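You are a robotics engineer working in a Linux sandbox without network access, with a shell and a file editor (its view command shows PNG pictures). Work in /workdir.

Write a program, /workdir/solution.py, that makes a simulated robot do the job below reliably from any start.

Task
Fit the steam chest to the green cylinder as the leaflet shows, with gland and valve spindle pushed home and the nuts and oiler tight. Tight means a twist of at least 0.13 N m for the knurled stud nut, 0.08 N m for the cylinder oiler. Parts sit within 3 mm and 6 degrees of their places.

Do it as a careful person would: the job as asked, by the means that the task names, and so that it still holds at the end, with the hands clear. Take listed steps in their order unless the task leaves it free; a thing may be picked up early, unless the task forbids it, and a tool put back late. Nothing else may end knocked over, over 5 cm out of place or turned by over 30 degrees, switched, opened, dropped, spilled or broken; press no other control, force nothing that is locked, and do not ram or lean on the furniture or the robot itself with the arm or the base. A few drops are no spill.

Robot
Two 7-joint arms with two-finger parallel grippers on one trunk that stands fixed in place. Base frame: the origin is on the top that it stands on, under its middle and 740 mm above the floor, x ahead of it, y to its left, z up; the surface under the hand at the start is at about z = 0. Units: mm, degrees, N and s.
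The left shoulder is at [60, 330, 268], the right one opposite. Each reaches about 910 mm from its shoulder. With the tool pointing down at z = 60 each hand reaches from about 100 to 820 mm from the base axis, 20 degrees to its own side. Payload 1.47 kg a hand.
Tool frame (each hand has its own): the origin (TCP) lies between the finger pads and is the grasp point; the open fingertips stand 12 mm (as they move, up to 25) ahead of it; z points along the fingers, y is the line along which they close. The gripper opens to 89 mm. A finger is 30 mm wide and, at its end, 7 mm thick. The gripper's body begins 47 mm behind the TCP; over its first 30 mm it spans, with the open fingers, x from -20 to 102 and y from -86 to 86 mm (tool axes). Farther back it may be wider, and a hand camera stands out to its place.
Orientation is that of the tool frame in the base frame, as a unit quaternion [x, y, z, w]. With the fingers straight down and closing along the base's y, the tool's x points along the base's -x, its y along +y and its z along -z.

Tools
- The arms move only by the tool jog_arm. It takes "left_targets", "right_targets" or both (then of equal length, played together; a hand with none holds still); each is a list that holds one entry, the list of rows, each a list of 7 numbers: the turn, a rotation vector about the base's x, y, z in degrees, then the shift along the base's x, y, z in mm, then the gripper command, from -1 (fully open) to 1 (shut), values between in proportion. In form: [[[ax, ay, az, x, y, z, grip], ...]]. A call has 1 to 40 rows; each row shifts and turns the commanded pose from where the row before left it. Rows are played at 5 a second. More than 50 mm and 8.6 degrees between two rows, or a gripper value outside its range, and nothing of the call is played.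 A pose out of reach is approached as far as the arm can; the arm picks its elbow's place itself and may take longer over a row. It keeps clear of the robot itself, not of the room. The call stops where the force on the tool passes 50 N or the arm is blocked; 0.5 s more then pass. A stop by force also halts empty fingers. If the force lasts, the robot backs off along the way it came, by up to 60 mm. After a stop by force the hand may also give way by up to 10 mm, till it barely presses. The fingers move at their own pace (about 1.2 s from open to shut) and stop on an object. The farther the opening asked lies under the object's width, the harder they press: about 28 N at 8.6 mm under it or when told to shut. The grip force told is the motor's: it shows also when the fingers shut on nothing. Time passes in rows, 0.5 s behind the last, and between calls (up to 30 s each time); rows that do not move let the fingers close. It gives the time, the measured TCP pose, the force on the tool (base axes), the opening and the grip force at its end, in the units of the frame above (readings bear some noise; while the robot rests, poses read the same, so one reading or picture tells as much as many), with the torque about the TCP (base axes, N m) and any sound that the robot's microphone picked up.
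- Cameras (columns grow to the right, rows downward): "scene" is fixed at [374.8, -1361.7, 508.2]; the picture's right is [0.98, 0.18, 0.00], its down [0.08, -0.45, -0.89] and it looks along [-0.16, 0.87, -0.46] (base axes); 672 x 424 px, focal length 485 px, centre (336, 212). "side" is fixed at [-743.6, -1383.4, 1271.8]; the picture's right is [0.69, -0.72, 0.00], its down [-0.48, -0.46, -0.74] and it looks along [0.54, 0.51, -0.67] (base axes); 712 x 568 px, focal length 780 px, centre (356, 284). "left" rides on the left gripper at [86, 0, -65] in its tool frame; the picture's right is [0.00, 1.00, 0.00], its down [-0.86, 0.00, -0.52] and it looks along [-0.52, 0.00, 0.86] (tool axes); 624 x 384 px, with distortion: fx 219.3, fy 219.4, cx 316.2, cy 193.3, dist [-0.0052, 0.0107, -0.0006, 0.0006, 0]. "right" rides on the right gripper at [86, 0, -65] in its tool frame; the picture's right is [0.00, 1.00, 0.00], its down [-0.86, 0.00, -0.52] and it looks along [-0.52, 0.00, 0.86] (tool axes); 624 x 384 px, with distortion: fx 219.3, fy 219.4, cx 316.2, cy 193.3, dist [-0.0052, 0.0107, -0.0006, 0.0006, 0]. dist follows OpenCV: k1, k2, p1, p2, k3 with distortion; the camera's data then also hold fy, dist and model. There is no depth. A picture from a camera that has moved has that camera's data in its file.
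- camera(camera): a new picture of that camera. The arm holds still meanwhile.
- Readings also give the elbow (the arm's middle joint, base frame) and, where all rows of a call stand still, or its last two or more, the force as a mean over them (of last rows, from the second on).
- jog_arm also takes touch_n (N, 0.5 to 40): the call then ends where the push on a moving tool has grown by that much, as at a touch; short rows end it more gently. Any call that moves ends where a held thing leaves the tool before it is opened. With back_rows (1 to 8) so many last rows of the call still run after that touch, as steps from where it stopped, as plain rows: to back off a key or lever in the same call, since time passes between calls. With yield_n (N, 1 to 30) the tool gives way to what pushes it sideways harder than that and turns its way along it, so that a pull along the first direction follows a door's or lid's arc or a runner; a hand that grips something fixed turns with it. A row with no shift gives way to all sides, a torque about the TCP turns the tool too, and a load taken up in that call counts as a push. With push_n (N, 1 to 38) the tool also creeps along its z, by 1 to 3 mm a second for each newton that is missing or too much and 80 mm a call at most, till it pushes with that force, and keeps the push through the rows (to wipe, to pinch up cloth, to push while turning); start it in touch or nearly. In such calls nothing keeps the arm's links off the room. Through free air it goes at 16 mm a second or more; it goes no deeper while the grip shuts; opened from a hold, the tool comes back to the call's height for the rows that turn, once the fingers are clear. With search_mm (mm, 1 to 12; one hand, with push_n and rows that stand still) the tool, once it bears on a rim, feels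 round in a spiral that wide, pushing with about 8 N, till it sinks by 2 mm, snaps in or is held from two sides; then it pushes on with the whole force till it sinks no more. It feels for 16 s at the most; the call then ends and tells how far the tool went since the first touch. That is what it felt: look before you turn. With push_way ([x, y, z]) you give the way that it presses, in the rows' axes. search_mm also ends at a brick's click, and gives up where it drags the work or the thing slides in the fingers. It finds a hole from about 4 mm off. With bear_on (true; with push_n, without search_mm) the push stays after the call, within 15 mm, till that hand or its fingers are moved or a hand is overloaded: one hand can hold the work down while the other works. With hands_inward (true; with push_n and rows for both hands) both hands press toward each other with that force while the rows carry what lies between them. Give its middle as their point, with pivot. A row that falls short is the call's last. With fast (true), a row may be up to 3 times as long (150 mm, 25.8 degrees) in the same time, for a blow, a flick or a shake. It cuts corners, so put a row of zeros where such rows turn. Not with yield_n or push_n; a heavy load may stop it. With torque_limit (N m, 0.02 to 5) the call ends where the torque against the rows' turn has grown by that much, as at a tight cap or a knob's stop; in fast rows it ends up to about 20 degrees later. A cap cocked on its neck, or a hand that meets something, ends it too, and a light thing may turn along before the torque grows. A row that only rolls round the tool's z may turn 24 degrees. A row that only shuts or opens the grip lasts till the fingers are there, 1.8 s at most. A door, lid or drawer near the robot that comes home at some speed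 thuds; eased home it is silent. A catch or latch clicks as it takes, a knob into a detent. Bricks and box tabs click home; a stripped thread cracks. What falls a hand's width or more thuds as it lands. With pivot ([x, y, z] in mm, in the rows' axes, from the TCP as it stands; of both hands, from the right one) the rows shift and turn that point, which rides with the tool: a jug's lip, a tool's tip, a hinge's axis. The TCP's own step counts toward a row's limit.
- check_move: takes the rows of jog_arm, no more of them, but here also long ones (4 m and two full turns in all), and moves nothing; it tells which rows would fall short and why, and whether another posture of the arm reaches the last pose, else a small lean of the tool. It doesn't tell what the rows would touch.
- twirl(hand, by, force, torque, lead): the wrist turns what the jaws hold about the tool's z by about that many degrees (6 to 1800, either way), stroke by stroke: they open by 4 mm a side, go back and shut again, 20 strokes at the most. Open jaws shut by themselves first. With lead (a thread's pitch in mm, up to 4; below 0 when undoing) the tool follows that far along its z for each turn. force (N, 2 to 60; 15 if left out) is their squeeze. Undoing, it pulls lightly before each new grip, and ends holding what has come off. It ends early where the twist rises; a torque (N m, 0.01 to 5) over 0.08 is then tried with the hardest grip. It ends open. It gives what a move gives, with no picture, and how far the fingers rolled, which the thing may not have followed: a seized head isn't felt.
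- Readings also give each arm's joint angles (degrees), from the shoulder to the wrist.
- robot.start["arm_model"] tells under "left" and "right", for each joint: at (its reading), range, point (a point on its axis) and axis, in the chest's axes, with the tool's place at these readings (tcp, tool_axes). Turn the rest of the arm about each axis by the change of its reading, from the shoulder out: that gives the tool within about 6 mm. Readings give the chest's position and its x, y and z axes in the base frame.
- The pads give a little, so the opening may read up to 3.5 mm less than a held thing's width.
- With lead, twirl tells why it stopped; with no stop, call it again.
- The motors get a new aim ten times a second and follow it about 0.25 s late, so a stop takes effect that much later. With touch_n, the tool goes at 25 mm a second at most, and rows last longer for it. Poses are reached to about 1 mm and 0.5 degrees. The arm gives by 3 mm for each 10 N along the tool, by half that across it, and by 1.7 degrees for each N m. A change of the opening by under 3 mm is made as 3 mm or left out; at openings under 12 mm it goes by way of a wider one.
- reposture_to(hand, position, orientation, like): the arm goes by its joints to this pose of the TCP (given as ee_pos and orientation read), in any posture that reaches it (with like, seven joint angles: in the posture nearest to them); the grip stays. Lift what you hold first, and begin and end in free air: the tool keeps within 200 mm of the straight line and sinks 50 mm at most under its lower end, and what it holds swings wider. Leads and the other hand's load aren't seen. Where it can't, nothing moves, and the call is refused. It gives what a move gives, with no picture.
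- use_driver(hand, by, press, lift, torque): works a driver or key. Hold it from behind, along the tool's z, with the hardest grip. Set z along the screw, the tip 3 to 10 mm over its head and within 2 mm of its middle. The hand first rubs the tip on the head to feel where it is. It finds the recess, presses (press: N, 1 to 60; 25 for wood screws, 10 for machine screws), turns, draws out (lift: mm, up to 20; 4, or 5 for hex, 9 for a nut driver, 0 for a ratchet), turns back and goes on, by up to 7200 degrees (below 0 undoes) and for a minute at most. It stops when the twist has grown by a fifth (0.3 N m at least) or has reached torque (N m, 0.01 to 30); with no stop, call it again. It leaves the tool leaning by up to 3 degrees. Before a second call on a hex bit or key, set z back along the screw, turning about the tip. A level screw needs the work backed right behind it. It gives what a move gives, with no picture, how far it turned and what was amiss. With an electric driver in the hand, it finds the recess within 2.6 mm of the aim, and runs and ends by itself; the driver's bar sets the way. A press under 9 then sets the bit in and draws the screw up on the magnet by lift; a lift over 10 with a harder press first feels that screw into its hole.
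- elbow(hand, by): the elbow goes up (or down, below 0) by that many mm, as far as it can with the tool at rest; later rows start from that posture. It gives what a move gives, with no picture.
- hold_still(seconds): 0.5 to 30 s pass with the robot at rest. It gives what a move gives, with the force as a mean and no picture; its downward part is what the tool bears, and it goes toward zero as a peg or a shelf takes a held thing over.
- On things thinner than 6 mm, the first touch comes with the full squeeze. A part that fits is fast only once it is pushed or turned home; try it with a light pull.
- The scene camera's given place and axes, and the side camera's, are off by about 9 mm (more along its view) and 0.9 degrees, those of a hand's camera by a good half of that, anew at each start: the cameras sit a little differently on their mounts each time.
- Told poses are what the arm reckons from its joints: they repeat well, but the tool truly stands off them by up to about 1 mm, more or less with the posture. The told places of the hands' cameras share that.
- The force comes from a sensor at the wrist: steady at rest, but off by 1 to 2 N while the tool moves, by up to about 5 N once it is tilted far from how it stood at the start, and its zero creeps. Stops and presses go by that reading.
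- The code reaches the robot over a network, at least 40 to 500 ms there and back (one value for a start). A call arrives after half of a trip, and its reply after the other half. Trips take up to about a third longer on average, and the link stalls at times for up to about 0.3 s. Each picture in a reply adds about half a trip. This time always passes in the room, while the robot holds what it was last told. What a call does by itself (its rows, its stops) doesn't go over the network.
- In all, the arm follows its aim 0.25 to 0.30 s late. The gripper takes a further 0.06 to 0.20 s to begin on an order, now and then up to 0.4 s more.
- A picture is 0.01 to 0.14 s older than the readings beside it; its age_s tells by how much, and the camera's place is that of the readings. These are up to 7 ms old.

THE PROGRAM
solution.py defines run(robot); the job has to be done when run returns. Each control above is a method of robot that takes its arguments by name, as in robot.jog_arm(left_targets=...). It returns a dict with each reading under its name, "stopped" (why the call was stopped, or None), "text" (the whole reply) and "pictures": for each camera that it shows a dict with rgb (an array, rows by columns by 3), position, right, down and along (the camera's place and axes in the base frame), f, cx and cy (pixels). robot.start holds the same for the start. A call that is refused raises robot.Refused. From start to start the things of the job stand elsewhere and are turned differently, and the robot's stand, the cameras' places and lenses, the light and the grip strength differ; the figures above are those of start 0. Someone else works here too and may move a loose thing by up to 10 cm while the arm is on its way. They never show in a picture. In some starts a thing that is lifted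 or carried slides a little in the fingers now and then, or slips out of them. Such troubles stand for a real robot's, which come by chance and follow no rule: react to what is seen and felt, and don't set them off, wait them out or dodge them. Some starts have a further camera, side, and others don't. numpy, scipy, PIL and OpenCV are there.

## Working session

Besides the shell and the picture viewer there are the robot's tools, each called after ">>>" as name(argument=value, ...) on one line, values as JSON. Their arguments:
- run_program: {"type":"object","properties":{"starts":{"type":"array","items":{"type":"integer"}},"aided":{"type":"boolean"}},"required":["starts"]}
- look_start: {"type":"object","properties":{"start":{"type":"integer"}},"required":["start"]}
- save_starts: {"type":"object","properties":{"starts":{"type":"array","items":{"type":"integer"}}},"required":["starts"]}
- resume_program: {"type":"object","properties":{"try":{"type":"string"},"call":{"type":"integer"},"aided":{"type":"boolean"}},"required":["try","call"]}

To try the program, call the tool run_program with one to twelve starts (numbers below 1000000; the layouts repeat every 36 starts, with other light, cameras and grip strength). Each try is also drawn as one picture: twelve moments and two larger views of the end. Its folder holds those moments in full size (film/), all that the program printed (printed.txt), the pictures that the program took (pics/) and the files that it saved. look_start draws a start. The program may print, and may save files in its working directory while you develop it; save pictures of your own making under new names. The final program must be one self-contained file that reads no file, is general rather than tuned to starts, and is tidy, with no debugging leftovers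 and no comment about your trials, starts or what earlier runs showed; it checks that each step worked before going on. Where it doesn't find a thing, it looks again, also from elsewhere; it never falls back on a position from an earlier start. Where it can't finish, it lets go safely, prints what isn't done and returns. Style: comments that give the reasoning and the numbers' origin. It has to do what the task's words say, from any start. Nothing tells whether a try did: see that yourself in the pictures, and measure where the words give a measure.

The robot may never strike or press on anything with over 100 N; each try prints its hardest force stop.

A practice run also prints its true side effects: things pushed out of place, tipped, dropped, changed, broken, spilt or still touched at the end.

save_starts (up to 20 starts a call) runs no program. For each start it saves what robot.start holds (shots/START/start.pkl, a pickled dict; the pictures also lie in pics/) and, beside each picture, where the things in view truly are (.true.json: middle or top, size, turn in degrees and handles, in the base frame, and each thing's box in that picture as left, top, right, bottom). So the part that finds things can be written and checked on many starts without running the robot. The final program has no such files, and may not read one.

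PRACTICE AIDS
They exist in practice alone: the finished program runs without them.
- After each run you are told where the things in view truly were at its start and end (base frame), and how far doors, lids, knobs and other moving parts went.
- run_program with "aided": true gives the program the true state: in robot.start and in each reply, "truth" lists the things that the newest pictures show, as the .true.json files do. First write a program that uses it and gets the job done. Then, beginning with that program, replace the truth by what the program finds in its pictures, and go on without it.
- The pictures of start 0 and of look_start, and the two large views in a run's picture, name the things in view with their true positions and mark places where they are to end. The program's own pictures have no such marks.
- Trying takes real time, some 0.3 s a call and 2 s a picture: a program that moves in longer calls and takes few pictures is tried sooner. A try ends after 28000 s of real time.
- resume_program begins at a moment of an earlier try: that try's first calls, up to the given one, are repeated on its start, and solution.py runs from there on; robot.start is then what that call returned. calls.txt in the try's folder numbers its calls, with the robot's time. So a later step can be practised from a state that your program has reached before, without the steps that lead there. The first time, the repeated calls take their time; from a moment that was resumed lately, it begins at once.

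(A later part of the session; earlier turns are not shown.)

```bash
cd /workdir && cat src/c_find.py src/d_motion.py
```

```text
# ------------------------------------------------------------------------------------------
# Finding the parts
# ------------------------------------------------------------------------------------------
COUNTS = {"cylinder": 1, "gasket": 2, "valve": 1, "chest": 1, "gland": 1, "spindle": 1,
          "cover": 1, "nut": 4, "oiler": 1}
KEY_COLOUR = {"cylinder": "steel", "gasket": "copper", "valve": "bronze", "chest": "steel",
              "gland": "brass", "spindle": "steel", "cover": "green", "nut": "brass",
              "oiler": "brass"}
STANDS = {"gasket": "rack", "spindle": "rest"}


def lying(kind, pitch=0, roll=0):
    """A part's pose when it lies on the mat, tipped that way."""
    at = pose(pitch=pitch, roll=roll)
    return moved(at, -apply(at, SHAPES[kind].corners)[:, 2].min() * Z)


# How each part can lie, and after how many degrees of yaw it looks the same again. The first
# way is the one in which it is laid out; it may come to lie in the others later.
RESTING = {
    "cylinder": [(pose(), 360)],
    "gasket": [(pose(20 * Z), 180), (pose(), 180)],
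    "valve": [(pose(), 180), (lying("valve", roll=90), 360), (lying("valve", 90), 360),
              (lying("valve", roll=180), 180)],
    "chest": [(pose(), 180)],
    "gland": [(lying("gland"), 360), (lying("gland", 90), 60)],
    "spindle": [(pose(25 * Z), 360), (lying("spindle", -2.5), 360)],
    "cover": [(pose(), 180)],
    "nut": [(pose(), 1), (lying("nut", 90), 180)],
    "oiler": [(lying("oiler", 86), 360), (pose(), 1)],
}


def scale(view, thing):
    """Pixels per millimetre at a thing."""
    return view.focal[0] / max(apply(inv(view.camera), thing.centre)[2], 30)


def silhouette(view, thing, unhidden, border):
    """A thing drawn on a cutout of the picture with a border of some millimetres: the colours'
    numbers, which of those pixels show, and the cutout's slices."""
    pixels = view.pixels(apply(thing.pose, thing.shape.corners))
    border = border * scale(view, thing) + 2
    low = np.clip(pixels.min(0) - border, 0, view.size - 1).astype(int)
    high = np.clip(pixels.max(0) + border, low + 1, view.size).astype(int)
    canvas = np.zeros((high - low)[::-1], np.uint8)
    view.paint(thing, canvas, low)
    cutout = slice(low[1], high[1]), slice(low[0], high[0])
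    return canvas, unhidden[cutout], cutout


def likeness(view, thing, unhidden):
    """How well a thing's colours fill its outline and end there, from 0 to 1. Small patches
    count for more than their area, as it is they that tell one end from the other."""
    canvas, shows, cutout = silhouette(view, thing, unhidden, 6)
    total, weights = 0.0, 1e-6
    for number, colour in enumerate(COLOURS[1:], 2):
        mine = shows & (canvas == number)
        if mine.any():
            seen, area = view.colours[colour][cutout], mine.sum()
            spilt = seen[shows & (canvas == 0)].sum() * (colour == KEY_COLOUR.get(thing.kind))
            total += np.sqrt(area) * seen[mine].sum() / (area + spilt)
            weights += np.sqrt(area)
    return float(total / weights)


def share_in_sight(view, thing, unhidden):
    pixels = view.pixels(apply(thing.pose, thing.shape.skin))
    inside = view.inside(pixels, 1)
    column, row = pixels[inside].round().astype(int).T
    return unhidden[row, column].sum() / len(pixels)


def on_our_mat(view, thing, unhidden):
    """The other kits on the bench and the leaflet's drawings have the same colours, but
    they are not surrounded by the blue mat."""
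    canvas, shows, cutout = silhouette(view, thing, unhidden, 25)
    around = shows & (canvas == 0)
    return around.any() and view.colours["mat"][cutout][around].mean() > 0.3


def blobs(view, colour, unhidden):
    """The middle and the area of each patch of a colour."""
    mask = ((view.colours[colour] > 0.4) & unhidden).astype(np.uint8)
    _, _, stats, middles = cv2.connectedComponentsWithStats(mask)
    return [(middle, area) for middle, area in zip(middles[1:], stats[1:, 4]) if area > 30]


def lay_on(view, thing, middle, unhidden):
    """Shift a thing along the bench until its key colour has its middle at a pixel. Returns
    the area that this colour then covers."""
    area = 0
    for _ in range(2):
        canvas, shows, cutout = silhouette(view, thing, unhidden, 0)
        rows, columns = np.nonzero(shows & (canvas == COLOURS.index(KEY_COLOUR[thing.kind]) + 1))
        area = len(rows)
        if area:
            now = columns.mean() + cutout[1].start, rows.mean() + cutout[0].start
            level = thing.centre[2]
            thing.pose = moved(thing.pose, view.on_level(middle, level) - view.on_level(now, level))
    return area


def nudge(view, thing, unhidden):
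    """Shift and turn a thing for as long as its colours fit better."""
    step, best = 0.08 * thing.shape.radius, likeness(view, thing, unhidden)
    for own_shift, yaw in ((X, 0), (Y, 0), (ORIGIN, 4), (X, 0), (Y, 0)):
        for sign in (-1, 1):
            for _ in range(5):
                shift = turn(heading(thing.pose[:, 0]) * Z) @ own_shift * step * sign
                trial = thing.at(pose(thing.centre + shift, sign * yaw) @ pose(-thing.centre)
                                 @ thing.pose)
                score = likeness(view, trial, unhidden)
                if score <= best:
                    break
                best, thing.pose = score, trial.pose


def sliding(thing, shift=2.0, degrees=3.0, rise=0.0):
    """The motions of a thing that rests on something level, in the form that fit_edges takes."""
    back, middle = thing.pose[:3, :3].T, thing.shape.middle
    up = back @ Z
    return np.array([np.r_[shift * back @ X, ORIGIN], np.r_[shift * back @ Y, ORIGIN],
                     np.r_[rise * up, ORIGIN],
                     np.r_[np.radians(degrees) * np.cross(middle, up), degrees * up]]).T


def sharpen(view, thing, others=()):
    """Take a thing's pose from where its colours put it to where its edges are."""
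    pixel = 1 / scale(view, thing)
    reach = 3 * pixel + 0.06 * thing.shape.radius
    view.scan(thing, lattice((X, reach, 0.75 * pixel), (Y, reach, 0.75 * pixel)),
              lattice((Z, 9, 3)), others)
    fit_edges([view], {thing: sliding(thing)}, others, reaches=(2, 1.5))


def stand_agrees(view, thing, known):
    """A gasket or the spindle lies raised if, and only if, there is wood under it."""
    if thing.kind not in STANDS:
        return True
    level = RESTING[thing.kind][0][0][2, 3]
    stand = Thing(STANDS[thing.kind], pose((*thing.pose[:2, 3], level), heading(thing.pose[:, 0])))
    return (likeness(view, stand, view.unhidden([thing, *known])) > 0.25) == on_stand(thing)


def on_stand(thing):
    return thing.kind in STANDS and 15 < thing.pose[2, 3] < 30


def find(view, kinds, known=(), as_laid_out=False):
    """The parts of these kinds that a view shows, other than the known things. A true match
    scores 1.3 to 1.9 for colours and edges together; chance matches stay below."""
    unhidden, found = view.unhidden(known), []
    patches = {colour: blobs(view, colour, unhidden) for colour in map(KEY_COLOUR.get, kinds)}
    for kind in kinds:
        for (middle, area), (way, (resting, period)) in itertools.product(
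                patches[KEY_COLOUR[kind]], enumerate(RESTING[kind][:1 if as_laid_out else None])):
            centre = apply(resting, SHAPES[kind].middle)
            spot = view.on_level(middle, centre[2])
            tries = [Thing(kind, pose(spot, yaw) @ pose(-centre) @ resting)
                     for yaw in range(0, period, 8 if kind == "spindle" else 15)]
            if norm(spot - view.camera[:3, 3]) > 520 \
                    or not 0.35 < lay_on(view, tries[0], middle, unhidden) / area < 3.5:
                continue
            for thing in tries[1:]:
                lay_on(view, thing, middle, unhidden)
            tries.sort(key=lambda thing: -likeness(view, thing, unhidden))
            if likeness(view, tries[0], unhidden) < 0.3 or not on_our_mat(view, tries[0], unhidden):
                continue
            # The colours of the likeliest may fit nearly as well when turned; the edges decide.
            turned = [t for t in tries if norm(difference(t.pose, tries[0].pose)[1]) > 50]
            for thing in [tries[0]] + turned[:1]:
                nudge(view, thing, unhidden)
                sharpen(view, thing, known)
                colours, edges = likeness(view, thing, unhidden), view.support(thing, known)
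                thing.score = colours + edges - 0.05 * (way > 0)
                thing.colours, thing.edges = colours, edges
                if thing.score > 1.1 and edges > 0.35 and stand_agrees(view, thing, known) \
                        and share_in_sight(view, thing, unhidden) > 0.6:
                    found.append(thing)
    return best_apart(found)


def overlap(a, b):
    """Whether one thing's middle lies within the other, or within 8 mm of it."""
    def within(thing, point):
        own, corners = apply(inv(thing.pose), point), thing.shape.corners
        return (own > corners.min(0) - 8).all() and (own < corners.max(0) + 8).all()
    return within(a, np.r_[b.centre[:2], a.centre[2]]) or within(b, np.r_[a.centre[:2], b.centre[2]])


def best_apart(things):
    """Of things that claim the same spot, only the one with the best score. A piece of a large
    part can pass for a small part, so size counts too."""
    kept = []
    for thing in sorted(things, key=lambda t: -t.score - 0.004 * t.shape.radius):
        if not any(overlap(thing, other) for other in kept):
            kept.append(thing)
    return kept


def rod_end(views, cylinder):
    """1 if the piston rod is at the cylinder's +x end, -1 if at the other. It leaves the end
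    cover through a brass nut."""
    votes = sum(end * view.sample("brass", apply(cylinder.pose, [(63 * end, 0, 51)])).sum()
                for view in views for end in (-1, 1))
    return 1 if votes >= 0 else -1


def bore_end(view, chest, others=()):
    """1 if the view shows the chest's bore at its +x end, -1 if at the other, 0 if it can't
    tell. The bore is a grey patch, 12.4 mm wide, in one of the two green end faces."""
    eye = apply(inv(chest.pose), view.camera[:3, 3])
    end = int(np.sign(eye[0]))
    middle = np.array([end * PLATE[0], 0, 13])
    bore, beside = (apply(chest.pose, [middle + (0, y, z) for y in ys for z in (-2, 0, 2)])
                    for ys in ((-3, 0, 3), (-16, -13, 13, 16)))
    height = 12.4 * end * unit(eye - middle)[0] * scale(view, chest)
    if height < 4 or not view.shows(np.vstack([bore, beside]),
                                    [other for other in others if other is not chest]).all():
        return 0
    bore, beside = view.sample("green", bore).mean(), view.sample("green", beside).mean()
    return 0 if beside < 0.8 else end if bore < 0.4 else -end if bore > 0.9 else 0


def map_the_rest(views, things):
    """Heights, on Ground's grid, of what stands on the bench besides the known things.

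    Whatever no view shows as bare mat is an obstacle. The large pale ones are leaflets, which
    lean back from their front edge and rise by 1.4 mm for each millimetre. The others are
    pieces of other kits, about 30 mm high."""
    cell = 5
    grid = np.moveaxis(np.indices(Ground.SIZE // cell), 0, -1) * cell + Ground.CORNER + cell / 2
    points = np.dstack([grid, np.zeros(grid.shape[:2])])
    looked_at, blue, green, pale = np.zeros((4, *grid.shape[:2]), np.uint8)
    for view in views:
        pixels = view.pixels(points)
        column, row = np.moveaxis(np.clip(pixels.round().astype(int), 0, view.size - 1), -1, 0)
        shows = view.inside(pixels) & view.unhidden()[row, column] \
            & (norm(points - view.camera[:3, 3], axis=2) < 640)
        looked_at |= shows
        for seen, colour in ((blue, "mat"), (green, "green"), (pale, "steel")):
            mask = cv2.erode((view.colours[colour] > 0.4).astype(np.uint8), np.ones((3, 3)))
            _, labels, stats, _ = cv2.connectedComponentsWithStats(mask)
            seen |= shows & ((labels > 0) & (stats[labels, 4] > 1500))[row, column]
    known = (Ground(things).height(points) > 0).astype(np.uint8)
    # Closing by 100 mm bridges the drawings; opening by as much leaves nothing but leaflets.
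    paper = cv2.morphologyEx(pale & ~blue & ~known & (grid[..., 0] > 280), cv2.MORPH_CLOSE,
                             np.ones((21, 21))) & ~blue
    paper = cv2.morphologyEx(paper, cv2.MORPH_OPEN, np.ones((15, 21)))
    heights = np.minimum(1.4 * cell * np.cumsum(np.maximum.accumulate(paper), 0), 200)
    # A part also hides a strip of mat beside it, which is no obstacle.
    pieces = looked_at & ~blue & ~green & ~cv2.dilate(known, np.ones((11, 11)))
    pieces = cv2.morphologyEx(pieces, cv2.MORPH_OPEN, np.ones((3, 3))) * (grid[..., 0] > 0)
    heights = np.maximum(cv2.dilate(heights, np.ones((3, 3))), 30 * pieces)
    return np.kron(heights, np.ones((cell, cell))).astype(np.float32)


# ------------------------------------------------------------------------------------------
# Moving the arms
# ------------------------------------------------------------------------------------------
class Setback(Exception):
    """A step did not go as planned. It may be tried again."""


class Dropped(Setback):
    """What the hand held has left the fingers."""


DOWN = pose(pitch=180)


def tool_pose(xyz, yaw, lean=0, roll=0):
    """Fingers down. At yaw 0 the camera is on the side of -x; a lean lowers the camera."""
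    return pose(xyz, yaw, -lean, roll) @ DOWN


def attitude(tool):
    """Yaw, lean and roll, as tool_pose takes them."""
    m = tool @ DOWN
    return np.degrees([np.arctan2(m[1, 0], m[0, 0]), np.arcsin(np.clip(m[2, 0], -1, 1)),
                       np.arctan2(m[2, 1], m[2, 2])])


class Ground:
    """The height of all that stands on the bench, on a millimetre grid. The hands come from
    above, so this is all that is needed to keep them clear."""
    CORNER, SIZE = np.array([-300, -1300]), np.array([1200, 2600])
    RING = np.array([(0, 0)] + [(np.cos(a), np.sin(a)) for a in np.arange(8) * np.pi / 4])

    def __init__(self, things, heights=None):
        self.z = np.zeros(self.SIZE, np.float32)
        solids = [apply(t.pose, corners) for t in things for _, corners, _ in t.shape.solids]
        for corners in sorted(solids, key=lambda c: c[:, 2].max()):
            cells = ((corners[:, :2] - self.CORNER)[:, ::-1] * 16).astype(np.int32)
            cv2.fillConvexPoly(self.z, cv2.convexHull(cells), corners[:, 2].max(), shift=4)
        if heights is not None:
            np.maximum(self.z, heights, out=self.z)

    def height(self, points, margin=0):
        """The greatest height within margin of each point."""
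        cells = points[..., None, :2] + margin * self.RING - self.CORNER + 0.5
        i, j = np.moveaxis(np.clip(cells, 0, self.SIZE - 1).astype(int), -1, 0)
        return self.z[i, j].max(-1)

    def room(self, points, margin):
        """How far the points may sink, if they keep margin away from things sideways."""
        return (points[..., 2] - self.height(points, margin)).min(-1)


class Arm:
    CRUISE = 200        # an empty hand's height: 25 mm of finger and 15 to spare over the oiler

    def __init__(self, robot, side):
        self.robot, self.side, self.reply = robot, side, robot.start
        model = robot.start["arm_model"][side]
        self.shoulder = np.add(robot.start["chest position"], model["point"][0])
        self.roll_sign = np.sign(np.dot(model["axis"][6], model["tool_axes"][2]))
        self.told_mount = inv(self.tool) @ camera_pose(robot.start["pictures"][side])
        self.mount_error = np.eye(4)
        self.mat_colour = np.array([-0.25, 0, 4.4])     # as View.colours last measured it
        self.aim, self.landings = self.tool, 1      # the pose that the motors were last told
        self.opening = FULL_OPENING
        self.holding = self.in_hand = None          # a Thing, and its pose in the tool frame
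        self.parked = False

    @property
    def tool(self):
        rotation = Rotation.from_quat(self.reply[self.side + "_orientation"]).as_matrix()
        return rigid(rotation, self.reply[self.side + "_ee_pos"])

    @property
    def width(self):
        return self.reply[self.side + "_width"]

    @property
    def force(self):
        return np.array(self.reply[self.side + "_force"], float)

    @property
    def twist(self):
        """The torque on the tool about its own z."""
        return float(np.dot(self.reply[self.side + "_wrist_torque"], self.tool[:3, 2]))

    @property
    def roll(self):
        """The last joint's angle, counted about the tool's z."""
        return self.roll_sign * self.reply[self.side + "_joint angles"][6]

    def look(self):
        return View(self.robot.camera(camera=self.side)["pictures"][self.side], self)

    def rows(self, start, poses, step, angle):
        grip = float(np.clip(1 - 2 * self.opening / FULL_OPENING, -1, 1))
        rows = []
        for a, b in zip([start] + poses, poses):
            shift, degrees = difference(a, b)
            count = max(1, int(np.ceil(max(norm(shift) / step, norm(degrees) / angle) - 1e-6)))
            rows += [[*map(float, np.r_[degrees, shift] / count), grip]] * count
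        return rows

    def take_reply(self, reply, touching):
        """Keep track of the commanded pose. The joints move in steps, so single readings
        scatter by 0.3 mm about it; in free air their running mean tells it better."""
        self.reply, self.parked = reply, False
        shift, degrees = difference(self.aim, self.tool)
        fell_short = not touching and (norm(shift) > 4 or norm(degrees) > 2)
        if reply["stopped"] or fell_short:
            self.aim, self.landings = self.tool, 0
        elif not touching:
            self.landings = min(self.landings + 1, 5)
            self.aim = moved(self.aim, shift / self.landings, degrees / self.landings)
        if self.holding:
            self.holding.pose = self.tool @ self.in_hand
            if "left the tool" in (reply["stopped"] or ""):
                raise Dropped(f"the {self.holding.kind} slipped out of the fingers")
        if "passed its limit" in (reply["stopped"] or ""):
            raise Setback("the hand met something")
        if fell_short and not reply["stopped"]:
            raise Setback("the arm fell short of its aim")

    def move(self, *poses, step=40, angle=8, touching=False, **options):
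        """Go through the poses in straight lines. Returns why the call ended early, or None."""
        rows = self.rows(self.aim, list(poses), step, angle)
        for first in range(0, len(rows), 40):
            for row in rows[first:first + 40]:
                self.aim = moved(self.aim, row[3:6], row[:3])
            reply = self.robot.jog_arm(**{self.side + "_targets": [rows[first:first + 40]]},
                                       **options)
            self.take_reply(reply, touching)
            if reply["stopped"]:
                return reply["stopped"]
        return None

    def shift(self, by, **options):
        return self.move(moved(self.aim, by), **options)

    def grip(self, opening):
        self.opening = float(np.clip(opening, 0, FULL_OPENING))
        self.move(self.aim, touching=True)

    def rolled(self, degrees):
        """Poses that turn the tool about its own z."""
        count = int(abs(degrees) / 24) + 1
        return [self.aim @ pose(yaw=degrees * (i + 1) / count) for i in range(count)]

    def can_follow(self, poses):
        """Ask the robot whether the arm reaches all of these poses, one after the other."""
        for step in (60, 120, 240):     # check_move takes long rows, but no more than 40
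            kept = [self.aim]
            for here, following in zip(poses, poses[1:]):
                (shift, degrees), onward = difference(kept[-1], here), difference(here, following)
                corner = min(norm(shift), norm(onward[0])) > 3 and \
                    angle_between(shift, onward[0]) > 50
                if corner or norm(shift) + 2 * norm(degrees) > step:
                    kept.append(here)
            if len(kept) <= 40:
                rows = self.rows(self.aim, kept[1:] + poses[-1:], 1e4, 180)
                try:
                    reply = self.robot.check_move(**{self.side + "_targets": [rows]})
                except self.robot.Refused:
                    return False
                return "fall short" not in reply["text"]
        return False

    def usual_roll(self, tool):
        """About where the last joint stands at a pose, with the elbow up."""
        return wrap(heading(tool[:3, 3] - self.shoulder) + 180 - attitude(tool)[0])

    def out_in_the_open(self, place):
        """A place moved ahead until the hand can turn freely there: 260 mm from the arm's
        own column, 200 mm from the other arm's and from the pole at the origin."""
        place = np.array(place, float)
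        x, y = self.shoulder[:2]
        for column_x, column_y, radius in ((x, y, 260), (x, -y, 200), (0, 0, 200)):
            if abs(place[1] - column_y) < radius:
                place[0] = max(place[0], column_x + np.sqrt(radius ** 2
                                                            - (place[1] - column_y) ** 2))
        return place

    def routes(self, start, roll, goal, ground, body, cruise=0):
        """Ways from start to goal, one for each way round that the wrist may have: each is a
        list of poses and the wrist's roll at its end. The hand leaves the columns before it
        turns, and keeps its body (points in the tool frame) 15 mm clear of the ground."""
        a, b = (np.r_[m[:3, 3], attitude(m)] for m in (start, goal))
        usual = roll + wrap(self.usual_roll(start) - roll)
        swing = wrap(heading(b[:3] - self.shoulder) - heading(a[:3] - self.shoulder))
        final = self.usual_roll(goal)
        finals = [f for f in (final, final - 360 * np.sign(final)) if abs(f) < 215]
        for final in sorted(finals, key=lambda f: abs(f - usual) * (abs(f) < 185) + 9 * abs(f)
                            * (abs(f) >= 185)):
            b[3] = a[3] + swing - (final - usual)
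            turning = abs(b[3] - a[3]) > 30
            stops, open_legs = [a, b], []
            if turning or norm(b[:2] - a[:2]) > 110:
                leave, enter = self.out_in_the_open(a), self.out_in_the_open(b)
                upright = [g * (1, 1, 1, 1, 0, 0) if turning and abs(g[4]) > 20 else g
                           for g in (leave, enter)]
                stops, open_legs = [a, leave, *upright, enter, b], [1, 2, 3]
            places, in_the_open = [a], [False]
            for leg, (p, q) in enumerate(zip(stops, stops[1:])):
                count = int(np.ceil(max(norm((q - p)[:2]) / 36, norm((q - p)[3:]) / 7.6)))
                for t in np.arange(1, count + 1) / max(count, 1):
                    place = p + (q - p) * t
                    places.append(self.out_in_the_open(place) if leg in open_legs else place)
                    in_the_open.append(leg in open_legs)
            places = np.array(places)
            places[:, 2] = self.heights(places, np.array(in_the_open), a[2], b[2], ground, body,
                                        cruise)
            poses = [tool_pose(p[:3], *p[3:]) for p in places]
            yield poses[int(places[0, 2] < a[2] + 1):] + [goal] * int(
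                places[-1, 2] > b[2] + 0.01 or len(places) == 1), final

    @staticmethod
    def heights(places, in_the_open, first, last, ground, body, cruise):
        """The tool's height along a way. The arm cuts corners by some 30 mm, so it rises that
        much ahead of a high thing, and it does not dip between two of them."""
        run = np.r_[0, np.cumsum(norm(np.diff(places[:, :2], axis=0), axis=1))]
        needed = np.array([15 - ground.room(apply(tool_pose(p[:3] * (1, 1, 0), *p[3:]), body), 15)
                           for p in places])
        apart = np.abs(run[:, None] - run)
        z = (needed - 1.5 * np.maximum(apart - 36, 0)).max(1)
        z[[0, -1]] = needed[[0, -1]]
        climb = np.minimum(first + 1.5 * run, last + 1.5 * (run[-1] - run))
        z = np.maximum(z, np.where(in_the_open, np.minimum(climb, cruise), 0))
        z = np.maximum(z, np.maximum(first - 1.2 * run, last - 1.2 * (run[-1] - run)))
        return np.minimum(np.maximum.accumulate(z), np.maximum.accumulate(z[::-1])[::-1])

    def body(self, load=None):
        """Points on the hand, and on a load (a Thing in the tool frame)."""
        points = hand_shape(round(self.opening)).skin
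        if load is None and self.holding:
            load = self.holding.at(self.in_hand)
        return points if load is None else np.vstack([points, apply(load.pose, load.shape.skin)])

    def travel(self, goal, ground, then=()):
        """Go to a pose over whatever lies between; False if the arm can't, or can't go on to
        the poses in then. A load is carried low, so that it can't fall far."""
        cruise = 0 if self.holding else self.CRUISE
        for poses, _ in self.routes(self.aim, self.roll, goal, ground, self.body(), cruise):
            if self.can_follow(poses + list(then)):
                stopped = self.move(*poses, step=49, angle=8.5)
                if stopped:
                    raise Setback(stopped)
                return True
        return False

    def strain(self, tool):
        """How awkward a pose is likely to be for this arm; infinite if it is out of reach.
        The last joint lies 247 mm behind the TCP and reaches 724 mm from the shoulder."""
        wrist = apply(tool, (0, 0, -247)) - self.shoulder
        radius = norm(wrist[:2])
        stretch = np.hypot(radius - 76, wrist[2]) + 76
        if stretch > 730 or radius < 150:
            return np.inf
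        return (0.3 * max(0, 250 - radius) + 0.3 * max(0, stretch - 620) + 0.02 * radius
                + 0.6 * max(0, abs(self.usual_roll(tool)) - 140))
```

```bash
cd /workdir && cat src/e_plan.py src/f_job.py
```

```text
# ------------------------------------------------------------------------------------------
# Choosing a grip
# ------------------------------------------------------------------------------------------
def patch(xs=(0,), ys=(0,), zs=(0,)):
    return np.array(list(itertools.product(xs, ys, zs)), float)


# A hold is a closing direction and a width, the points where the pads may bear (all in the
# part's frame), and how far the pad has to reach beyond such a point for it to count.
Hold = collections.namedtuple("Hold", "across width points reach")
HOLDS = {
    "gasket": [Hold(Y, 58, patch(xs=range(-42, 43, 2)), 2.5)],
    "valve": [Hold(Y, 28, patch(xs=range(-14, 15, 2), zs=range(7, 22, 2)), 1),
              Hold(X, 30, patch(ys=range(-13, 14, 2), zs=range(7, 22, 2)), 1)],
    "chest": [Hold(Y, 58, patch(xs=range(-42, 43, 3), zs=range(9, 26, 3)), 1)],
    "gland": [Hold(across, 23, patch(xs=range(1, 14)), 4) for across in Shape.spokes(X, 6)[:3]],
    "spindle": [Hold(Y, 15, patch(xs=range(1, 24)), 4)],
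    "cover": [Hold(Y, 58, patch(xs=range(-42, 43, 2), zs=(3, 4.5, 6)), 1)],
    "nut": [Hold(across, 17.6, patch(zs=range(3, 12)), 1) for across in Shape.spokes(Z, 12)[:6]],
    "oiler": [Hold(across, 25.6, patch(zs=range(17, 31)), 3)
              for across in Shape.spokes(Z, 12)[:6]],
}
LEANS = (0, 10, -10, 20, -20, 30, -30, 43, -43, 55, -55)
HOVER = 55      # from this far above a grip, the camera sees the part ahead of the fingers

# The grip is the tool's pose in the part's frame. The part has to be let go lift above its
# goal if the fingers would otherwise touch down first.
Plan = collections.namedtuple("Plan", "arm grip width opening goal lift")


@functools.lru_cache(maxsize=None)
def finger_points(*openings):
    """The leading edges of the fingers, at each of some openings."""
    rim = [(x, y, 0) for x in (-15, -7.5, 0, 7.5, 15) for y in (0, 7)]
    rim += [(x, 14, -8) for x in (-12, 0, 12)]
    rim += [(x, y, z) for x in (-15, 15) for y in (0, 7) for z in (-6, -12, -20, -30)]
    return np.array([(x, side * (opening / 2 + y), tip_reach(opening) + z)
                     for opening in openings for side in (-1, 1) for x, y, z in rim])


def pad_places(hold, frame, centred):
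    """Ways to shift the tool from a frame so that the pads bear well, and what each costs."""
    points = apply(inv(frame), hold.points)[:, ::2]
    slides, depths = (a.ravel() for a in np.meshgrid([0] if centred else np.arange(-24, 25, 2.0),
                                                    np.arange(-8, 18, 1.0)))
    bears = (np.abs(points[:, 0] - slides[:, None]) <= 15 - hold.reach / 2) \
        & (points[:, 1] <= depths[:, None] - hold.reach + 0.01)
    share = bears / np.maximum(bears.sum(1, keepdims=True), 1)
    middle = share @ points
    # What keeps a part from swinging between the pads is the length along which they bear.
    length = np.sqrt(12 * np.maximum((share @ points ** 2 - middle ** 2).sum(1), 1e-6))
    cost = (150 / length + 12 * (1 - bears.sum(1) / max(bears.sum(1).max(), 1)) + 0.1 * depths
            + 0.3 * np.abs(middle[:, 0] - slides) + 0.5 * np.abs(middle[:, 0]))
    good = length > 5
    return np.c_[slides, 0 * slides, depths - tip_reach(hold.width)][good], cost[good]


def complete_plan(arm, thing, hold, frame, goal, ground, screwed):
    """The best place for the pads that leaves the hand clear at both ends, with its cost."""
    shifts, cost = pad_places(hold, frame, screwed)
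    width, start, end = hold.width, thing.pose @ frame, goal @ frame
    # A gasket is gripped past its underside, so it has to fall the last bit along the studs.
    fall = 9 if thing.kind == "gasket" else 0
    lift = 1.5 - ground.room(apply(end, finger_points(width, width + 8) + shifts[:, None]), 2.5)
    for gap, extra in ((7, 0), (4, 10)):
        points = finger_points(width, width + gap, width + 2 * gap) + shifts[:, None]
        clear = (ground.room(apply(start, points), 0.5 * gap) >= 1.5) & (lift <= fall + 0.01)
        if clear.any():
            best = np.where(clear, cost, np.inf).argmin()
            grip = frame @ pose(shifts[best])
            body = hand_shape(round(width + 2 * gap)).skin
            body = body[body[:, 2] < -25]
            if min(ground.room(apply(at @ grip, body), 5) for at in (thing.pose, goal)) > 5:
                return cost[best] + extra, Plan(arm, grip, width, width + 2 * gap, goal,
                                                max(lift[best], 0))
    return np.inf, None


def plans(arms, thing, goals, ground, screwed=False):
    """Ways to take a part and bring it to one of the goals, each a pose with a cost, without
    letting go in between; the best first. One to be screwed on is gripped along its axis."""
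    queue = []
    for hold, side, lean in itertools.product(HOLDS[thing.kind], (-1, 1), LEANS):
        across = side * thing.pose[:3, :3] @ hold.across
        start = tool_pose(apply(thing.pose, hold.points.mean(0)), heading(across) - 90, lean)
        frame = inv(thing.pose) @ start
        if abs(across[2]) > 0.2 or screwed and frame[2, 2] > -0.999:
            continue
        # Leaning back from the spindle's head, the camera can see its tip.
        blind = thing.kind == "spindle" and frame[0, 2] > -0.3 or 0
        blind = blind or thing.kind == "spindle" and frame[0, 0] < 0
        for arm in arms:
            effort = 12 if arm.parked else min(10, 0.2 * norm(difference(arm.aim, start)[1]))
            effort += arm.strain(start) + 0.3 * abs(lean) + 35 * blind + 0.3 * hold.width
            for goal, extra in goals if effort < np.inf else ():
                end = goal @ frame
                if abs(end[2, 1]) < 0.1 and end[2, 2] < -0.5:
                    cost = effort + extra + arm.strain(end) + 0.3 * angle_between(end[:3, 2], -Z)
                    queue.append((cost, len(queue), None, (arm, thing, hold, frame, goal)))
    heapq.heapify(queue)
    while queue and queue[0][0] < np.inf:
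        cost, number, plan, draft = heapq.heappop(queue)
        if plan:
            yield plan
        else:
            extra, plan = complete_plan(*draft, ground, screwed)
            heapq.heappush(queue, (cost + extra, number, plan, None))


# ------------------------------------------------------------------------------------------
# Knowing where things are, and moving them about
# ------------------------------------------------------------------------------------------
class Bench:
    """The two arms, and what is known of the things before them."""

    def __init__(self, robot):
        self.left, self.right = self.arms = [Arm(robot, "left"), Arm(robot, "right")]
        self.columns = [Thing("column", pose(foot * (1, 1, 0)))
                        for foot in (self.left.shoulder, self.right.shoulder, ORIGIN)]
        self.cylinder = None
        self.parts = []
        self.stands = {}        # for a gasket or the spindle: the wood that it lies or lay on
        self.heights = None     # of the leaflet and the other kits
        self.bore_known = False

    def assembly(self):
        return [self.cylinder] + [part for part in self.parts if part.seat is not None]

    def loose(self, kind=None):
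        return [part for part in self.parts if part.seat is None and kind in (None, part.kind)
                and not any(part is arm.holding for arm in self.arms)]

    def ground(self, without=None, columns=False):
        things = self.assembly() + self.loose() + list(self.stands.values()) + self.columns * columns
        return Ground([thing for thing in things if thing not in (None, without)], self.heights)

    def park(self, arm):
        """Out to the arm's own side, clear of the other arm wherever that may work."""
        side = np.sign(arm.shoulder[1])
        if not arm.parked:
            arm.opening = FULL_OPENING
            self.go(arm, tool_pose((160, 690 * side, 300), 180 + 60 * side))
            arm.parked = True

    def use(self, arm):
        self.park(self.left if arm is self.right else self.right)

    def go(self, arm, goal, then=()):
        if not arm.travel(goal, self.ground(), then):
            raise Setback(f"the {arm.side} arm finds no way")

    # ---- looking -------------------------------------------------------------------------
    def survey(self, x=330, z=250):
        """Pictures of the whole mat from above, every 230 mm. The kit lies within about half
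        a metre of the cylinder, which stands before the robot."""
        views, middle = [], self.cylinder and self.cylinder.pose[1, 3]
        for arm, side in ((self.left, 1), (self.right, -1)):
            for y in side * np.array([115, 345, 575, 805]):
                far = abs(y) > 400 and side > 0 if middle is None else abs(y - middle) > 600
                self.use(arm)
                arm.opening = FULL_OPENING
                if not far and arm.travel(tool_pose((x, y, z), 180 + 90 * side, -20), self.ground()):
                    views.append(arm.look())
                    for cylinder in find(views[-1], ["cylinder"]) if middle is None else ():
                        middle = cylinder.pose[1, 3] if cylinder.score > 1.3 else None
        return views

    def take_stock(self, views, as_laid_out):
        """The loose parts are those that the views show best, as many as the kit has left."""
        found = []
        for view in views:
            for part in find(view, list(HOLDS), self.assembly(), as_laid_out):
                part.score += 0.4 * share_in_sight(view, part, view.unhidden(self.assembly())) \
                    - norm(part.centre - view.camera[:3, 3]) / 1500
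                if abs(part.centre[1] - self.cylinder.pose[1, 3]) < 620:
                    found.append(part)
        self.parts = [part for part in self.parts if part.seat is not None]
        self.bore_known = False
        for part in best_apart(found):
            if sum(other.kind == part.kind for other in self.parts) < COUNTS[part.kind]:
                self.parts.append(part)
                self.now_lies(part, part.pose)

    def now_lies(self, part, at):
        part.pose = at
        if on_stand(part):
            self.stands[part] = Thing(STANDS[part.kind], at)

    def set_up(self):
        """Find the cylinder and the parts, and calibrate both cameras on them."""
        views = []
        for x in (330, 220, 420):
            views += self.survey(x)
            found = best_apart([thing for view in views for thing in find(view, ["cylinder"])])
            if found:
                break
        else:
            raise Setback("the cylinder is nowhere to be seen")
        self.cylinder = found[0]
        self.cylinder.pose = self.cylinder.pose @ pose(yaw=90 - 90 * rod_end(views, self.cylinder))
        self.take_stock(views, True)
        self.heights = map_the_rest(views, self.assembly() + self.parts + list(self.stands.values()))
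        for arm in (self.right, self.left):
            self.calibrate(arm)
        self.take_stock(views, True)
        self.heights = map_the_rest(views, self.assembly() + self.parts + list(self.stands.values()))

    def calibrate(self, arm):
        """Calibrate on the cylinder or, if that is far from this arm, on one of the plates."""
        def awkwardness(thing):
            return abs(norm((thing.pose[:3, 3] - arm.shoulder)[:2]) - 400) \
                - 150 * (thing is self.cylinder)

        self.use(arm)
        plates = [part for part in self.loose() if part.kind in ("gasket", "chest", "cover")]
        for anchor in sorted([self.cylinder] + plates, key=awkwardness):
            views, away = [], heading(anchor.pose[:3, 3] - arm.shoulder)
            for yaw, aside in ((90, -40), (90, 40), (180, 0), (270, 0)):
                z = 160 if anchor is self.cylinder else anchor.centre[2] + 100
                tool = tool_pose((*anchor.pose[:2, 3], z), away + yaw) @ pose((-10, aside, 0))
                if arm.travel(self.clear_of_ground(arm, tool), self.ground()):
                    views.append(arm.look())
            before, copy = arm.mount_error, anchor.at(anchor.pose)
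            if len(views) >= 3 and calibrate(views, copy) > 0.55:
                anchor.pose = copy.pose
                return
            arm.mount_error = before
        raise Setback(f"the {arm.side} camera could not be calibrated")

    def clear_of_ground(self, arm, tool, room=10):
        """A tool pose, raised if need be until the hand and its load have that much room."""
        sink = self.ground().room(apply(tool, arm.body()), room)
        return moved(tool, max(0, room - sink) * Z)

    def notice(self, view, wanted):
        """Follow up the loose parts around the wanted one: they may have been moved. Returns
        whether the view shows the wanted one."""
        known, seen = self.assembly(), []
        unhidden = view.unhidden(known)
        for part in self.loose():
            if norm(part.centre - wanted.centre) < 150 and share_in_sight(view, part, unhidden) > 0.6:
                copy = part.at(part.pose)
                sharpen(view, copy, known)
                colours, edges = likeness(view, copy, unhidden), view.support(copy, known)
                if colours + edges > 1.45 or edges > 0.85:
                    self.now_lies(part, copy.pose)
                    seen.append(part)
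        missed = [part for part in self.loose() if part not in seen
                  and norm(part.centre - wanted.centre) < 260]
        for found in find(view, sorted({part.kind for part in missed}), known + seen):
            same = [part for part in self.loose(found.kind) if part not in seen]
            part = min(same, key=lambda p: norm(p.centre - found.centre), default=None)
            if part in missed and norm(part.centre - found.centre) < 150 and (
                    found.score > 1.3 or part is wanted and overlap(part, found)):
                self.now_lies(part, found.pose)
                self.bore_known &= part.kind != "chest"
                seen.append(part)
        for chest in seen:
            end = bore_end(view, chest, known + self.loose()) if chest.kind == "chest" else 0
            if end:
                chest.pose, self.bore_known = chest.pose @ pose(yaw=90 - 90 * end), True
        return wanted in seen

    def views_of(self, point, sides):
        """Pictures of a point, each from one of the sides (headings from it to the camera),
        taken by whichever arm gets there more easily."""
        options = []
        for arm, side, lean in itertools.product(self.arms, sides, (0, -20, 20)):
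            # The camera is then 200 mm away, and the point well ahead of the fingers.
            tool = tool_pose(point, side + 180, lean) @ pose((10, 0, -110))
            options.append((arm.strain(tool) + 0.5 * abs(lean) + 15 * arm.parked, len(options),
                            arm, side, tool))
        done = []
        for strain, _, arm, side, tool in sorted(options):
            if strain < np.inf and side not in done:
                self.use(arm)
                arm.opening = FULL_OPENING
                if arm.travel(self.clear_of_ground(arm, tool), self.ground()):
                    done.append(side)
                    yield arm.look()

    def look_for(self, part):
        """Look around where a part was last seen, and failing that over the whole mat."""
        for view in itertools.islice(self.views_of(part.centre, (0, 90, 180, 270)), 3):
            if self.notice(view, part):
                return
        self.take_stock(self.survey(), False)
        raise Setback(f"the {part.kind} was not where it had been")

    def find_bore(self, chest):
        ends = heading(chest.pose[:, 0]) + np.array([0, 180, 35, 215, -35, 145])
        for view in self.views_of(chest.centre, ends):
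            if not self.notice(view, chest):
                self.look_for(chest)
            if self.bore_known:
                return
        raise Setback("neither end of the chest could be seen")

    # ---- handling ------------------------------------------------------------------------
    def pick_up(self, part, goals, screwed=False):
        """Take a part so that it can be brought to one of the goals. Returns the plan, or None
        if no arm has such a grip."""
        out_of_reach, seen_by = [], None
        for _ in range(6):
            if part.kind == "chest" and not self.bore_known:
                self.find_bore(part)
                seen_by = None
            for plan in plans(self.arms, part, goals, self.ground(part, True), screwed):
                arm, tool = plan.arm, part.pose @ plan.grip
                hover = moved(tool, HOVER * Z)
                shift, degrees = difference(arm.aim, hover)
                if arm is seen_by and norm(shift) < 15 and norm(degrees) < 15:
                    self.grasp(plan, part, hover)
                    return plan
                if any(other is arm and norm(difference(at, tool)[1]) < 8
                       for other, at in out_of_reach):
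                    continue
                self.use(arm)
                arm.opening = plan.opening
                if arm.travel(hover, self.ground(), [tool]):
                    break
                out_of_reach.append((arm, tool))
            else:
                return None
            seen_by = arm if self.notice(arm.look(), part) else self.look_for(part)
        raise Setback(f"the {part.kind} could not be made out from close by")

    def grasp(self, plan, part, hover):
        arm, tool = plan.arm, part.pose @ plan.grip
        arm.opening = plan.opening
        arm.move(hover)
        arm.move(tool, step=4, touch_n=6)
        if norm(difference(arm.tool, tool)[0]) > 2.5:
            raise Setback(f"the fingers met something on the way to the {part.kind}")
        # The fingers press hardest from 8.6 mm under the width on.
        arm.grip(plan.width - 10 if plan.width > 24 else 0)
        if not -4.5 < arm.width - plan.width < 2:
            raise Setback(f"the fingers did not close on the {part.kind} as they should")
        arm.holding, arm.in_hand, arm.taken_from = part, inv(plan.grip), part.pose
        arm.move(moved(tool, 8 * Z), step=3)
        arm.move(moved(tool, 30 * Z), step=8)

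    def measure_load(self, view):
        """Where the held part really is. It can slide between the pads and swing about the
        closing direction, but little else."""
        arm, part = view.arm, view.arm.holding
        part.pose, others = view.tool @ arm.in_hand, self.assembly()
        x, y, z = view.tool[:3, :3].T
        back, pads = arm.in_hand[:3, :3].T, apply(inv(arm.in_hand), tip_reach(arm.width) * Z)
        motions = np.array([np.r_[size * back @ way, ORIGIN] for size, way in
                            ((1.5, X), (0.4, Y), (0.8, Z))]
                           + [np.r_[np.radians(size) * np.cross(pads, back @ way), size * back @ way]
                              for size, way in ((0.3, X), (0.8, Y), (0.4, Z))]).T
        fit_edges([view], {part: motions}, others)
        if view.support(part, others) < 0.5:
            part.pose = view.tool @ arm.in_hand
            view.scan(part, lattice((x, 12, 0.7), (z, 10, 1)), lattice((y, 24, 3)), others)
            fit_edges([view], {part: 2 * motions}, others)
            if view.support(part, others) < 0.4:
                raise Setback(f"the {part.kind} can't be made out in the fingers")
        arm.in_hand = inv(view.tool) @ part.pose

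    def let_go(self, arm):
        """Open by 5 mm a side, and lift the hand off."""
        arm.holding = None
        arm.grip(arm.width + 12)
        arm.shift(10 * Z, step=4)
        arm.shift(35 * Z, step=15)

    def put_down(self, arm, goal):
        """Set the held part down at a pose on the bench."""
        part = arm.holding
        self.go(arm, moved(goal, 30 * Z) @ inv(arm.in_hand))
        self.measure_load(arm.look())
        tool = goal @ inv(arm.in_hand)
        arm.move(moved(tool, 5 * Z), step=5, touch_n=6)
        arm.move(moved(tool, -2 * Z), step=1, touch_n=2, touching=True)
        self.let_go(arm)
        self.now_lies(part, goal)

    def free_spots(self, part):
        """Places with room for the fingers all round a part, in easy reach of the arm that
        works at the cylinder, and near to where the part is."""
        ground, y = self.ground(part), self.cylinder.pose[1, 3]
        spots = patch(range(200, 441, 20), y + np.arange(-300, 301, 20))
        radius = part.shape.radius + 45
        taken = np.max([ground.height(spots + r * way, 12) for r in np.arange(0, radius, 12)
                        for way in Shape.spokes(Z, 16)], 0)
        tall = np.max([ground.height(spots + r * way, 20) for r in (60, 100, 140)
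                       for way in Shape.spokes(Z, 16)], 0)
        columns = np.min([norm(spots - column.pose[:3, 3], axis=1) for column in self.columns], 0)
        cost = (20 * taken + 2 * tall + 3 * np.maximum(0, 290 - columns)
                + 0.5 * norm(spots - part.centre, axis=1))
        chosen = []
        for spot in spots[np.argsort(cost)]:
            if len(chosen) < 3 and all(norm(spot - other) > 90 for other in chosen):
                chosen.append(spot)
        return chosen

    def rearrange(self, part, goals, screwed):
        """Set a part down the right way up, where it can be gripped for its goals. If one move
        can't do that, move it out into the open or tip it part of the way."""
        ground, places = self.ground(part, True), []
        up = part.pose[2, :3]
        for (number, spot), (resting, period) in itertools.product(
                enumerate(self.free_spots(part)), RESTING[part.kind]):
            for yaw in range(0, 360, 30) if not on_stand(Thing(part.kind, resting)) else ():
                at = pose(spot, yaw) @ resting
                ready = next(plans(self.arms, part.at(at), goals[::len(goals) // 3 + 1], ground,
                                   screwed), None)
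                same_way_up = angle_between(at[2, :3], up) < 20
                places.append((at, 10 * number + (0 if ready else 150 + 50 * same_way_up)))
        plan = self.pick_up(part, places)
        if plan is None:
            raise Setback(f"neither arm can get at the {part.kind}")
        self.put_down(plan.arm, plan.goal)

    def fetch(self, kind, seats, screwed=False):
        """Get a part of this kind into a hand, ready for one of the seats. Returns the plan
        and that seat."""
        for x in (330, 220, 420):
            if not self.loose(kind):
                self.take_stock(self.survey(x, 210), False)
        if not self.loose(kind):
            raise Setback(f"no {kind} is to be seen")
        part = min(self.loose(kind), key=lambda p: norm(p.centre - self.cylinder.centre))
        goals = [(self.cylinder.pose @ seat, 0) for seat in seats]
        for _ in range(4):
            plan = self.pick_up(part, goals, screwed)
            if plan:
                return plan, inv(self.cylinder.pose) @ plan.goal
            self.rearrange(part, goals, screwed)
        raise Setback(f"there is no grip from which the {kind} can be fitted")
```

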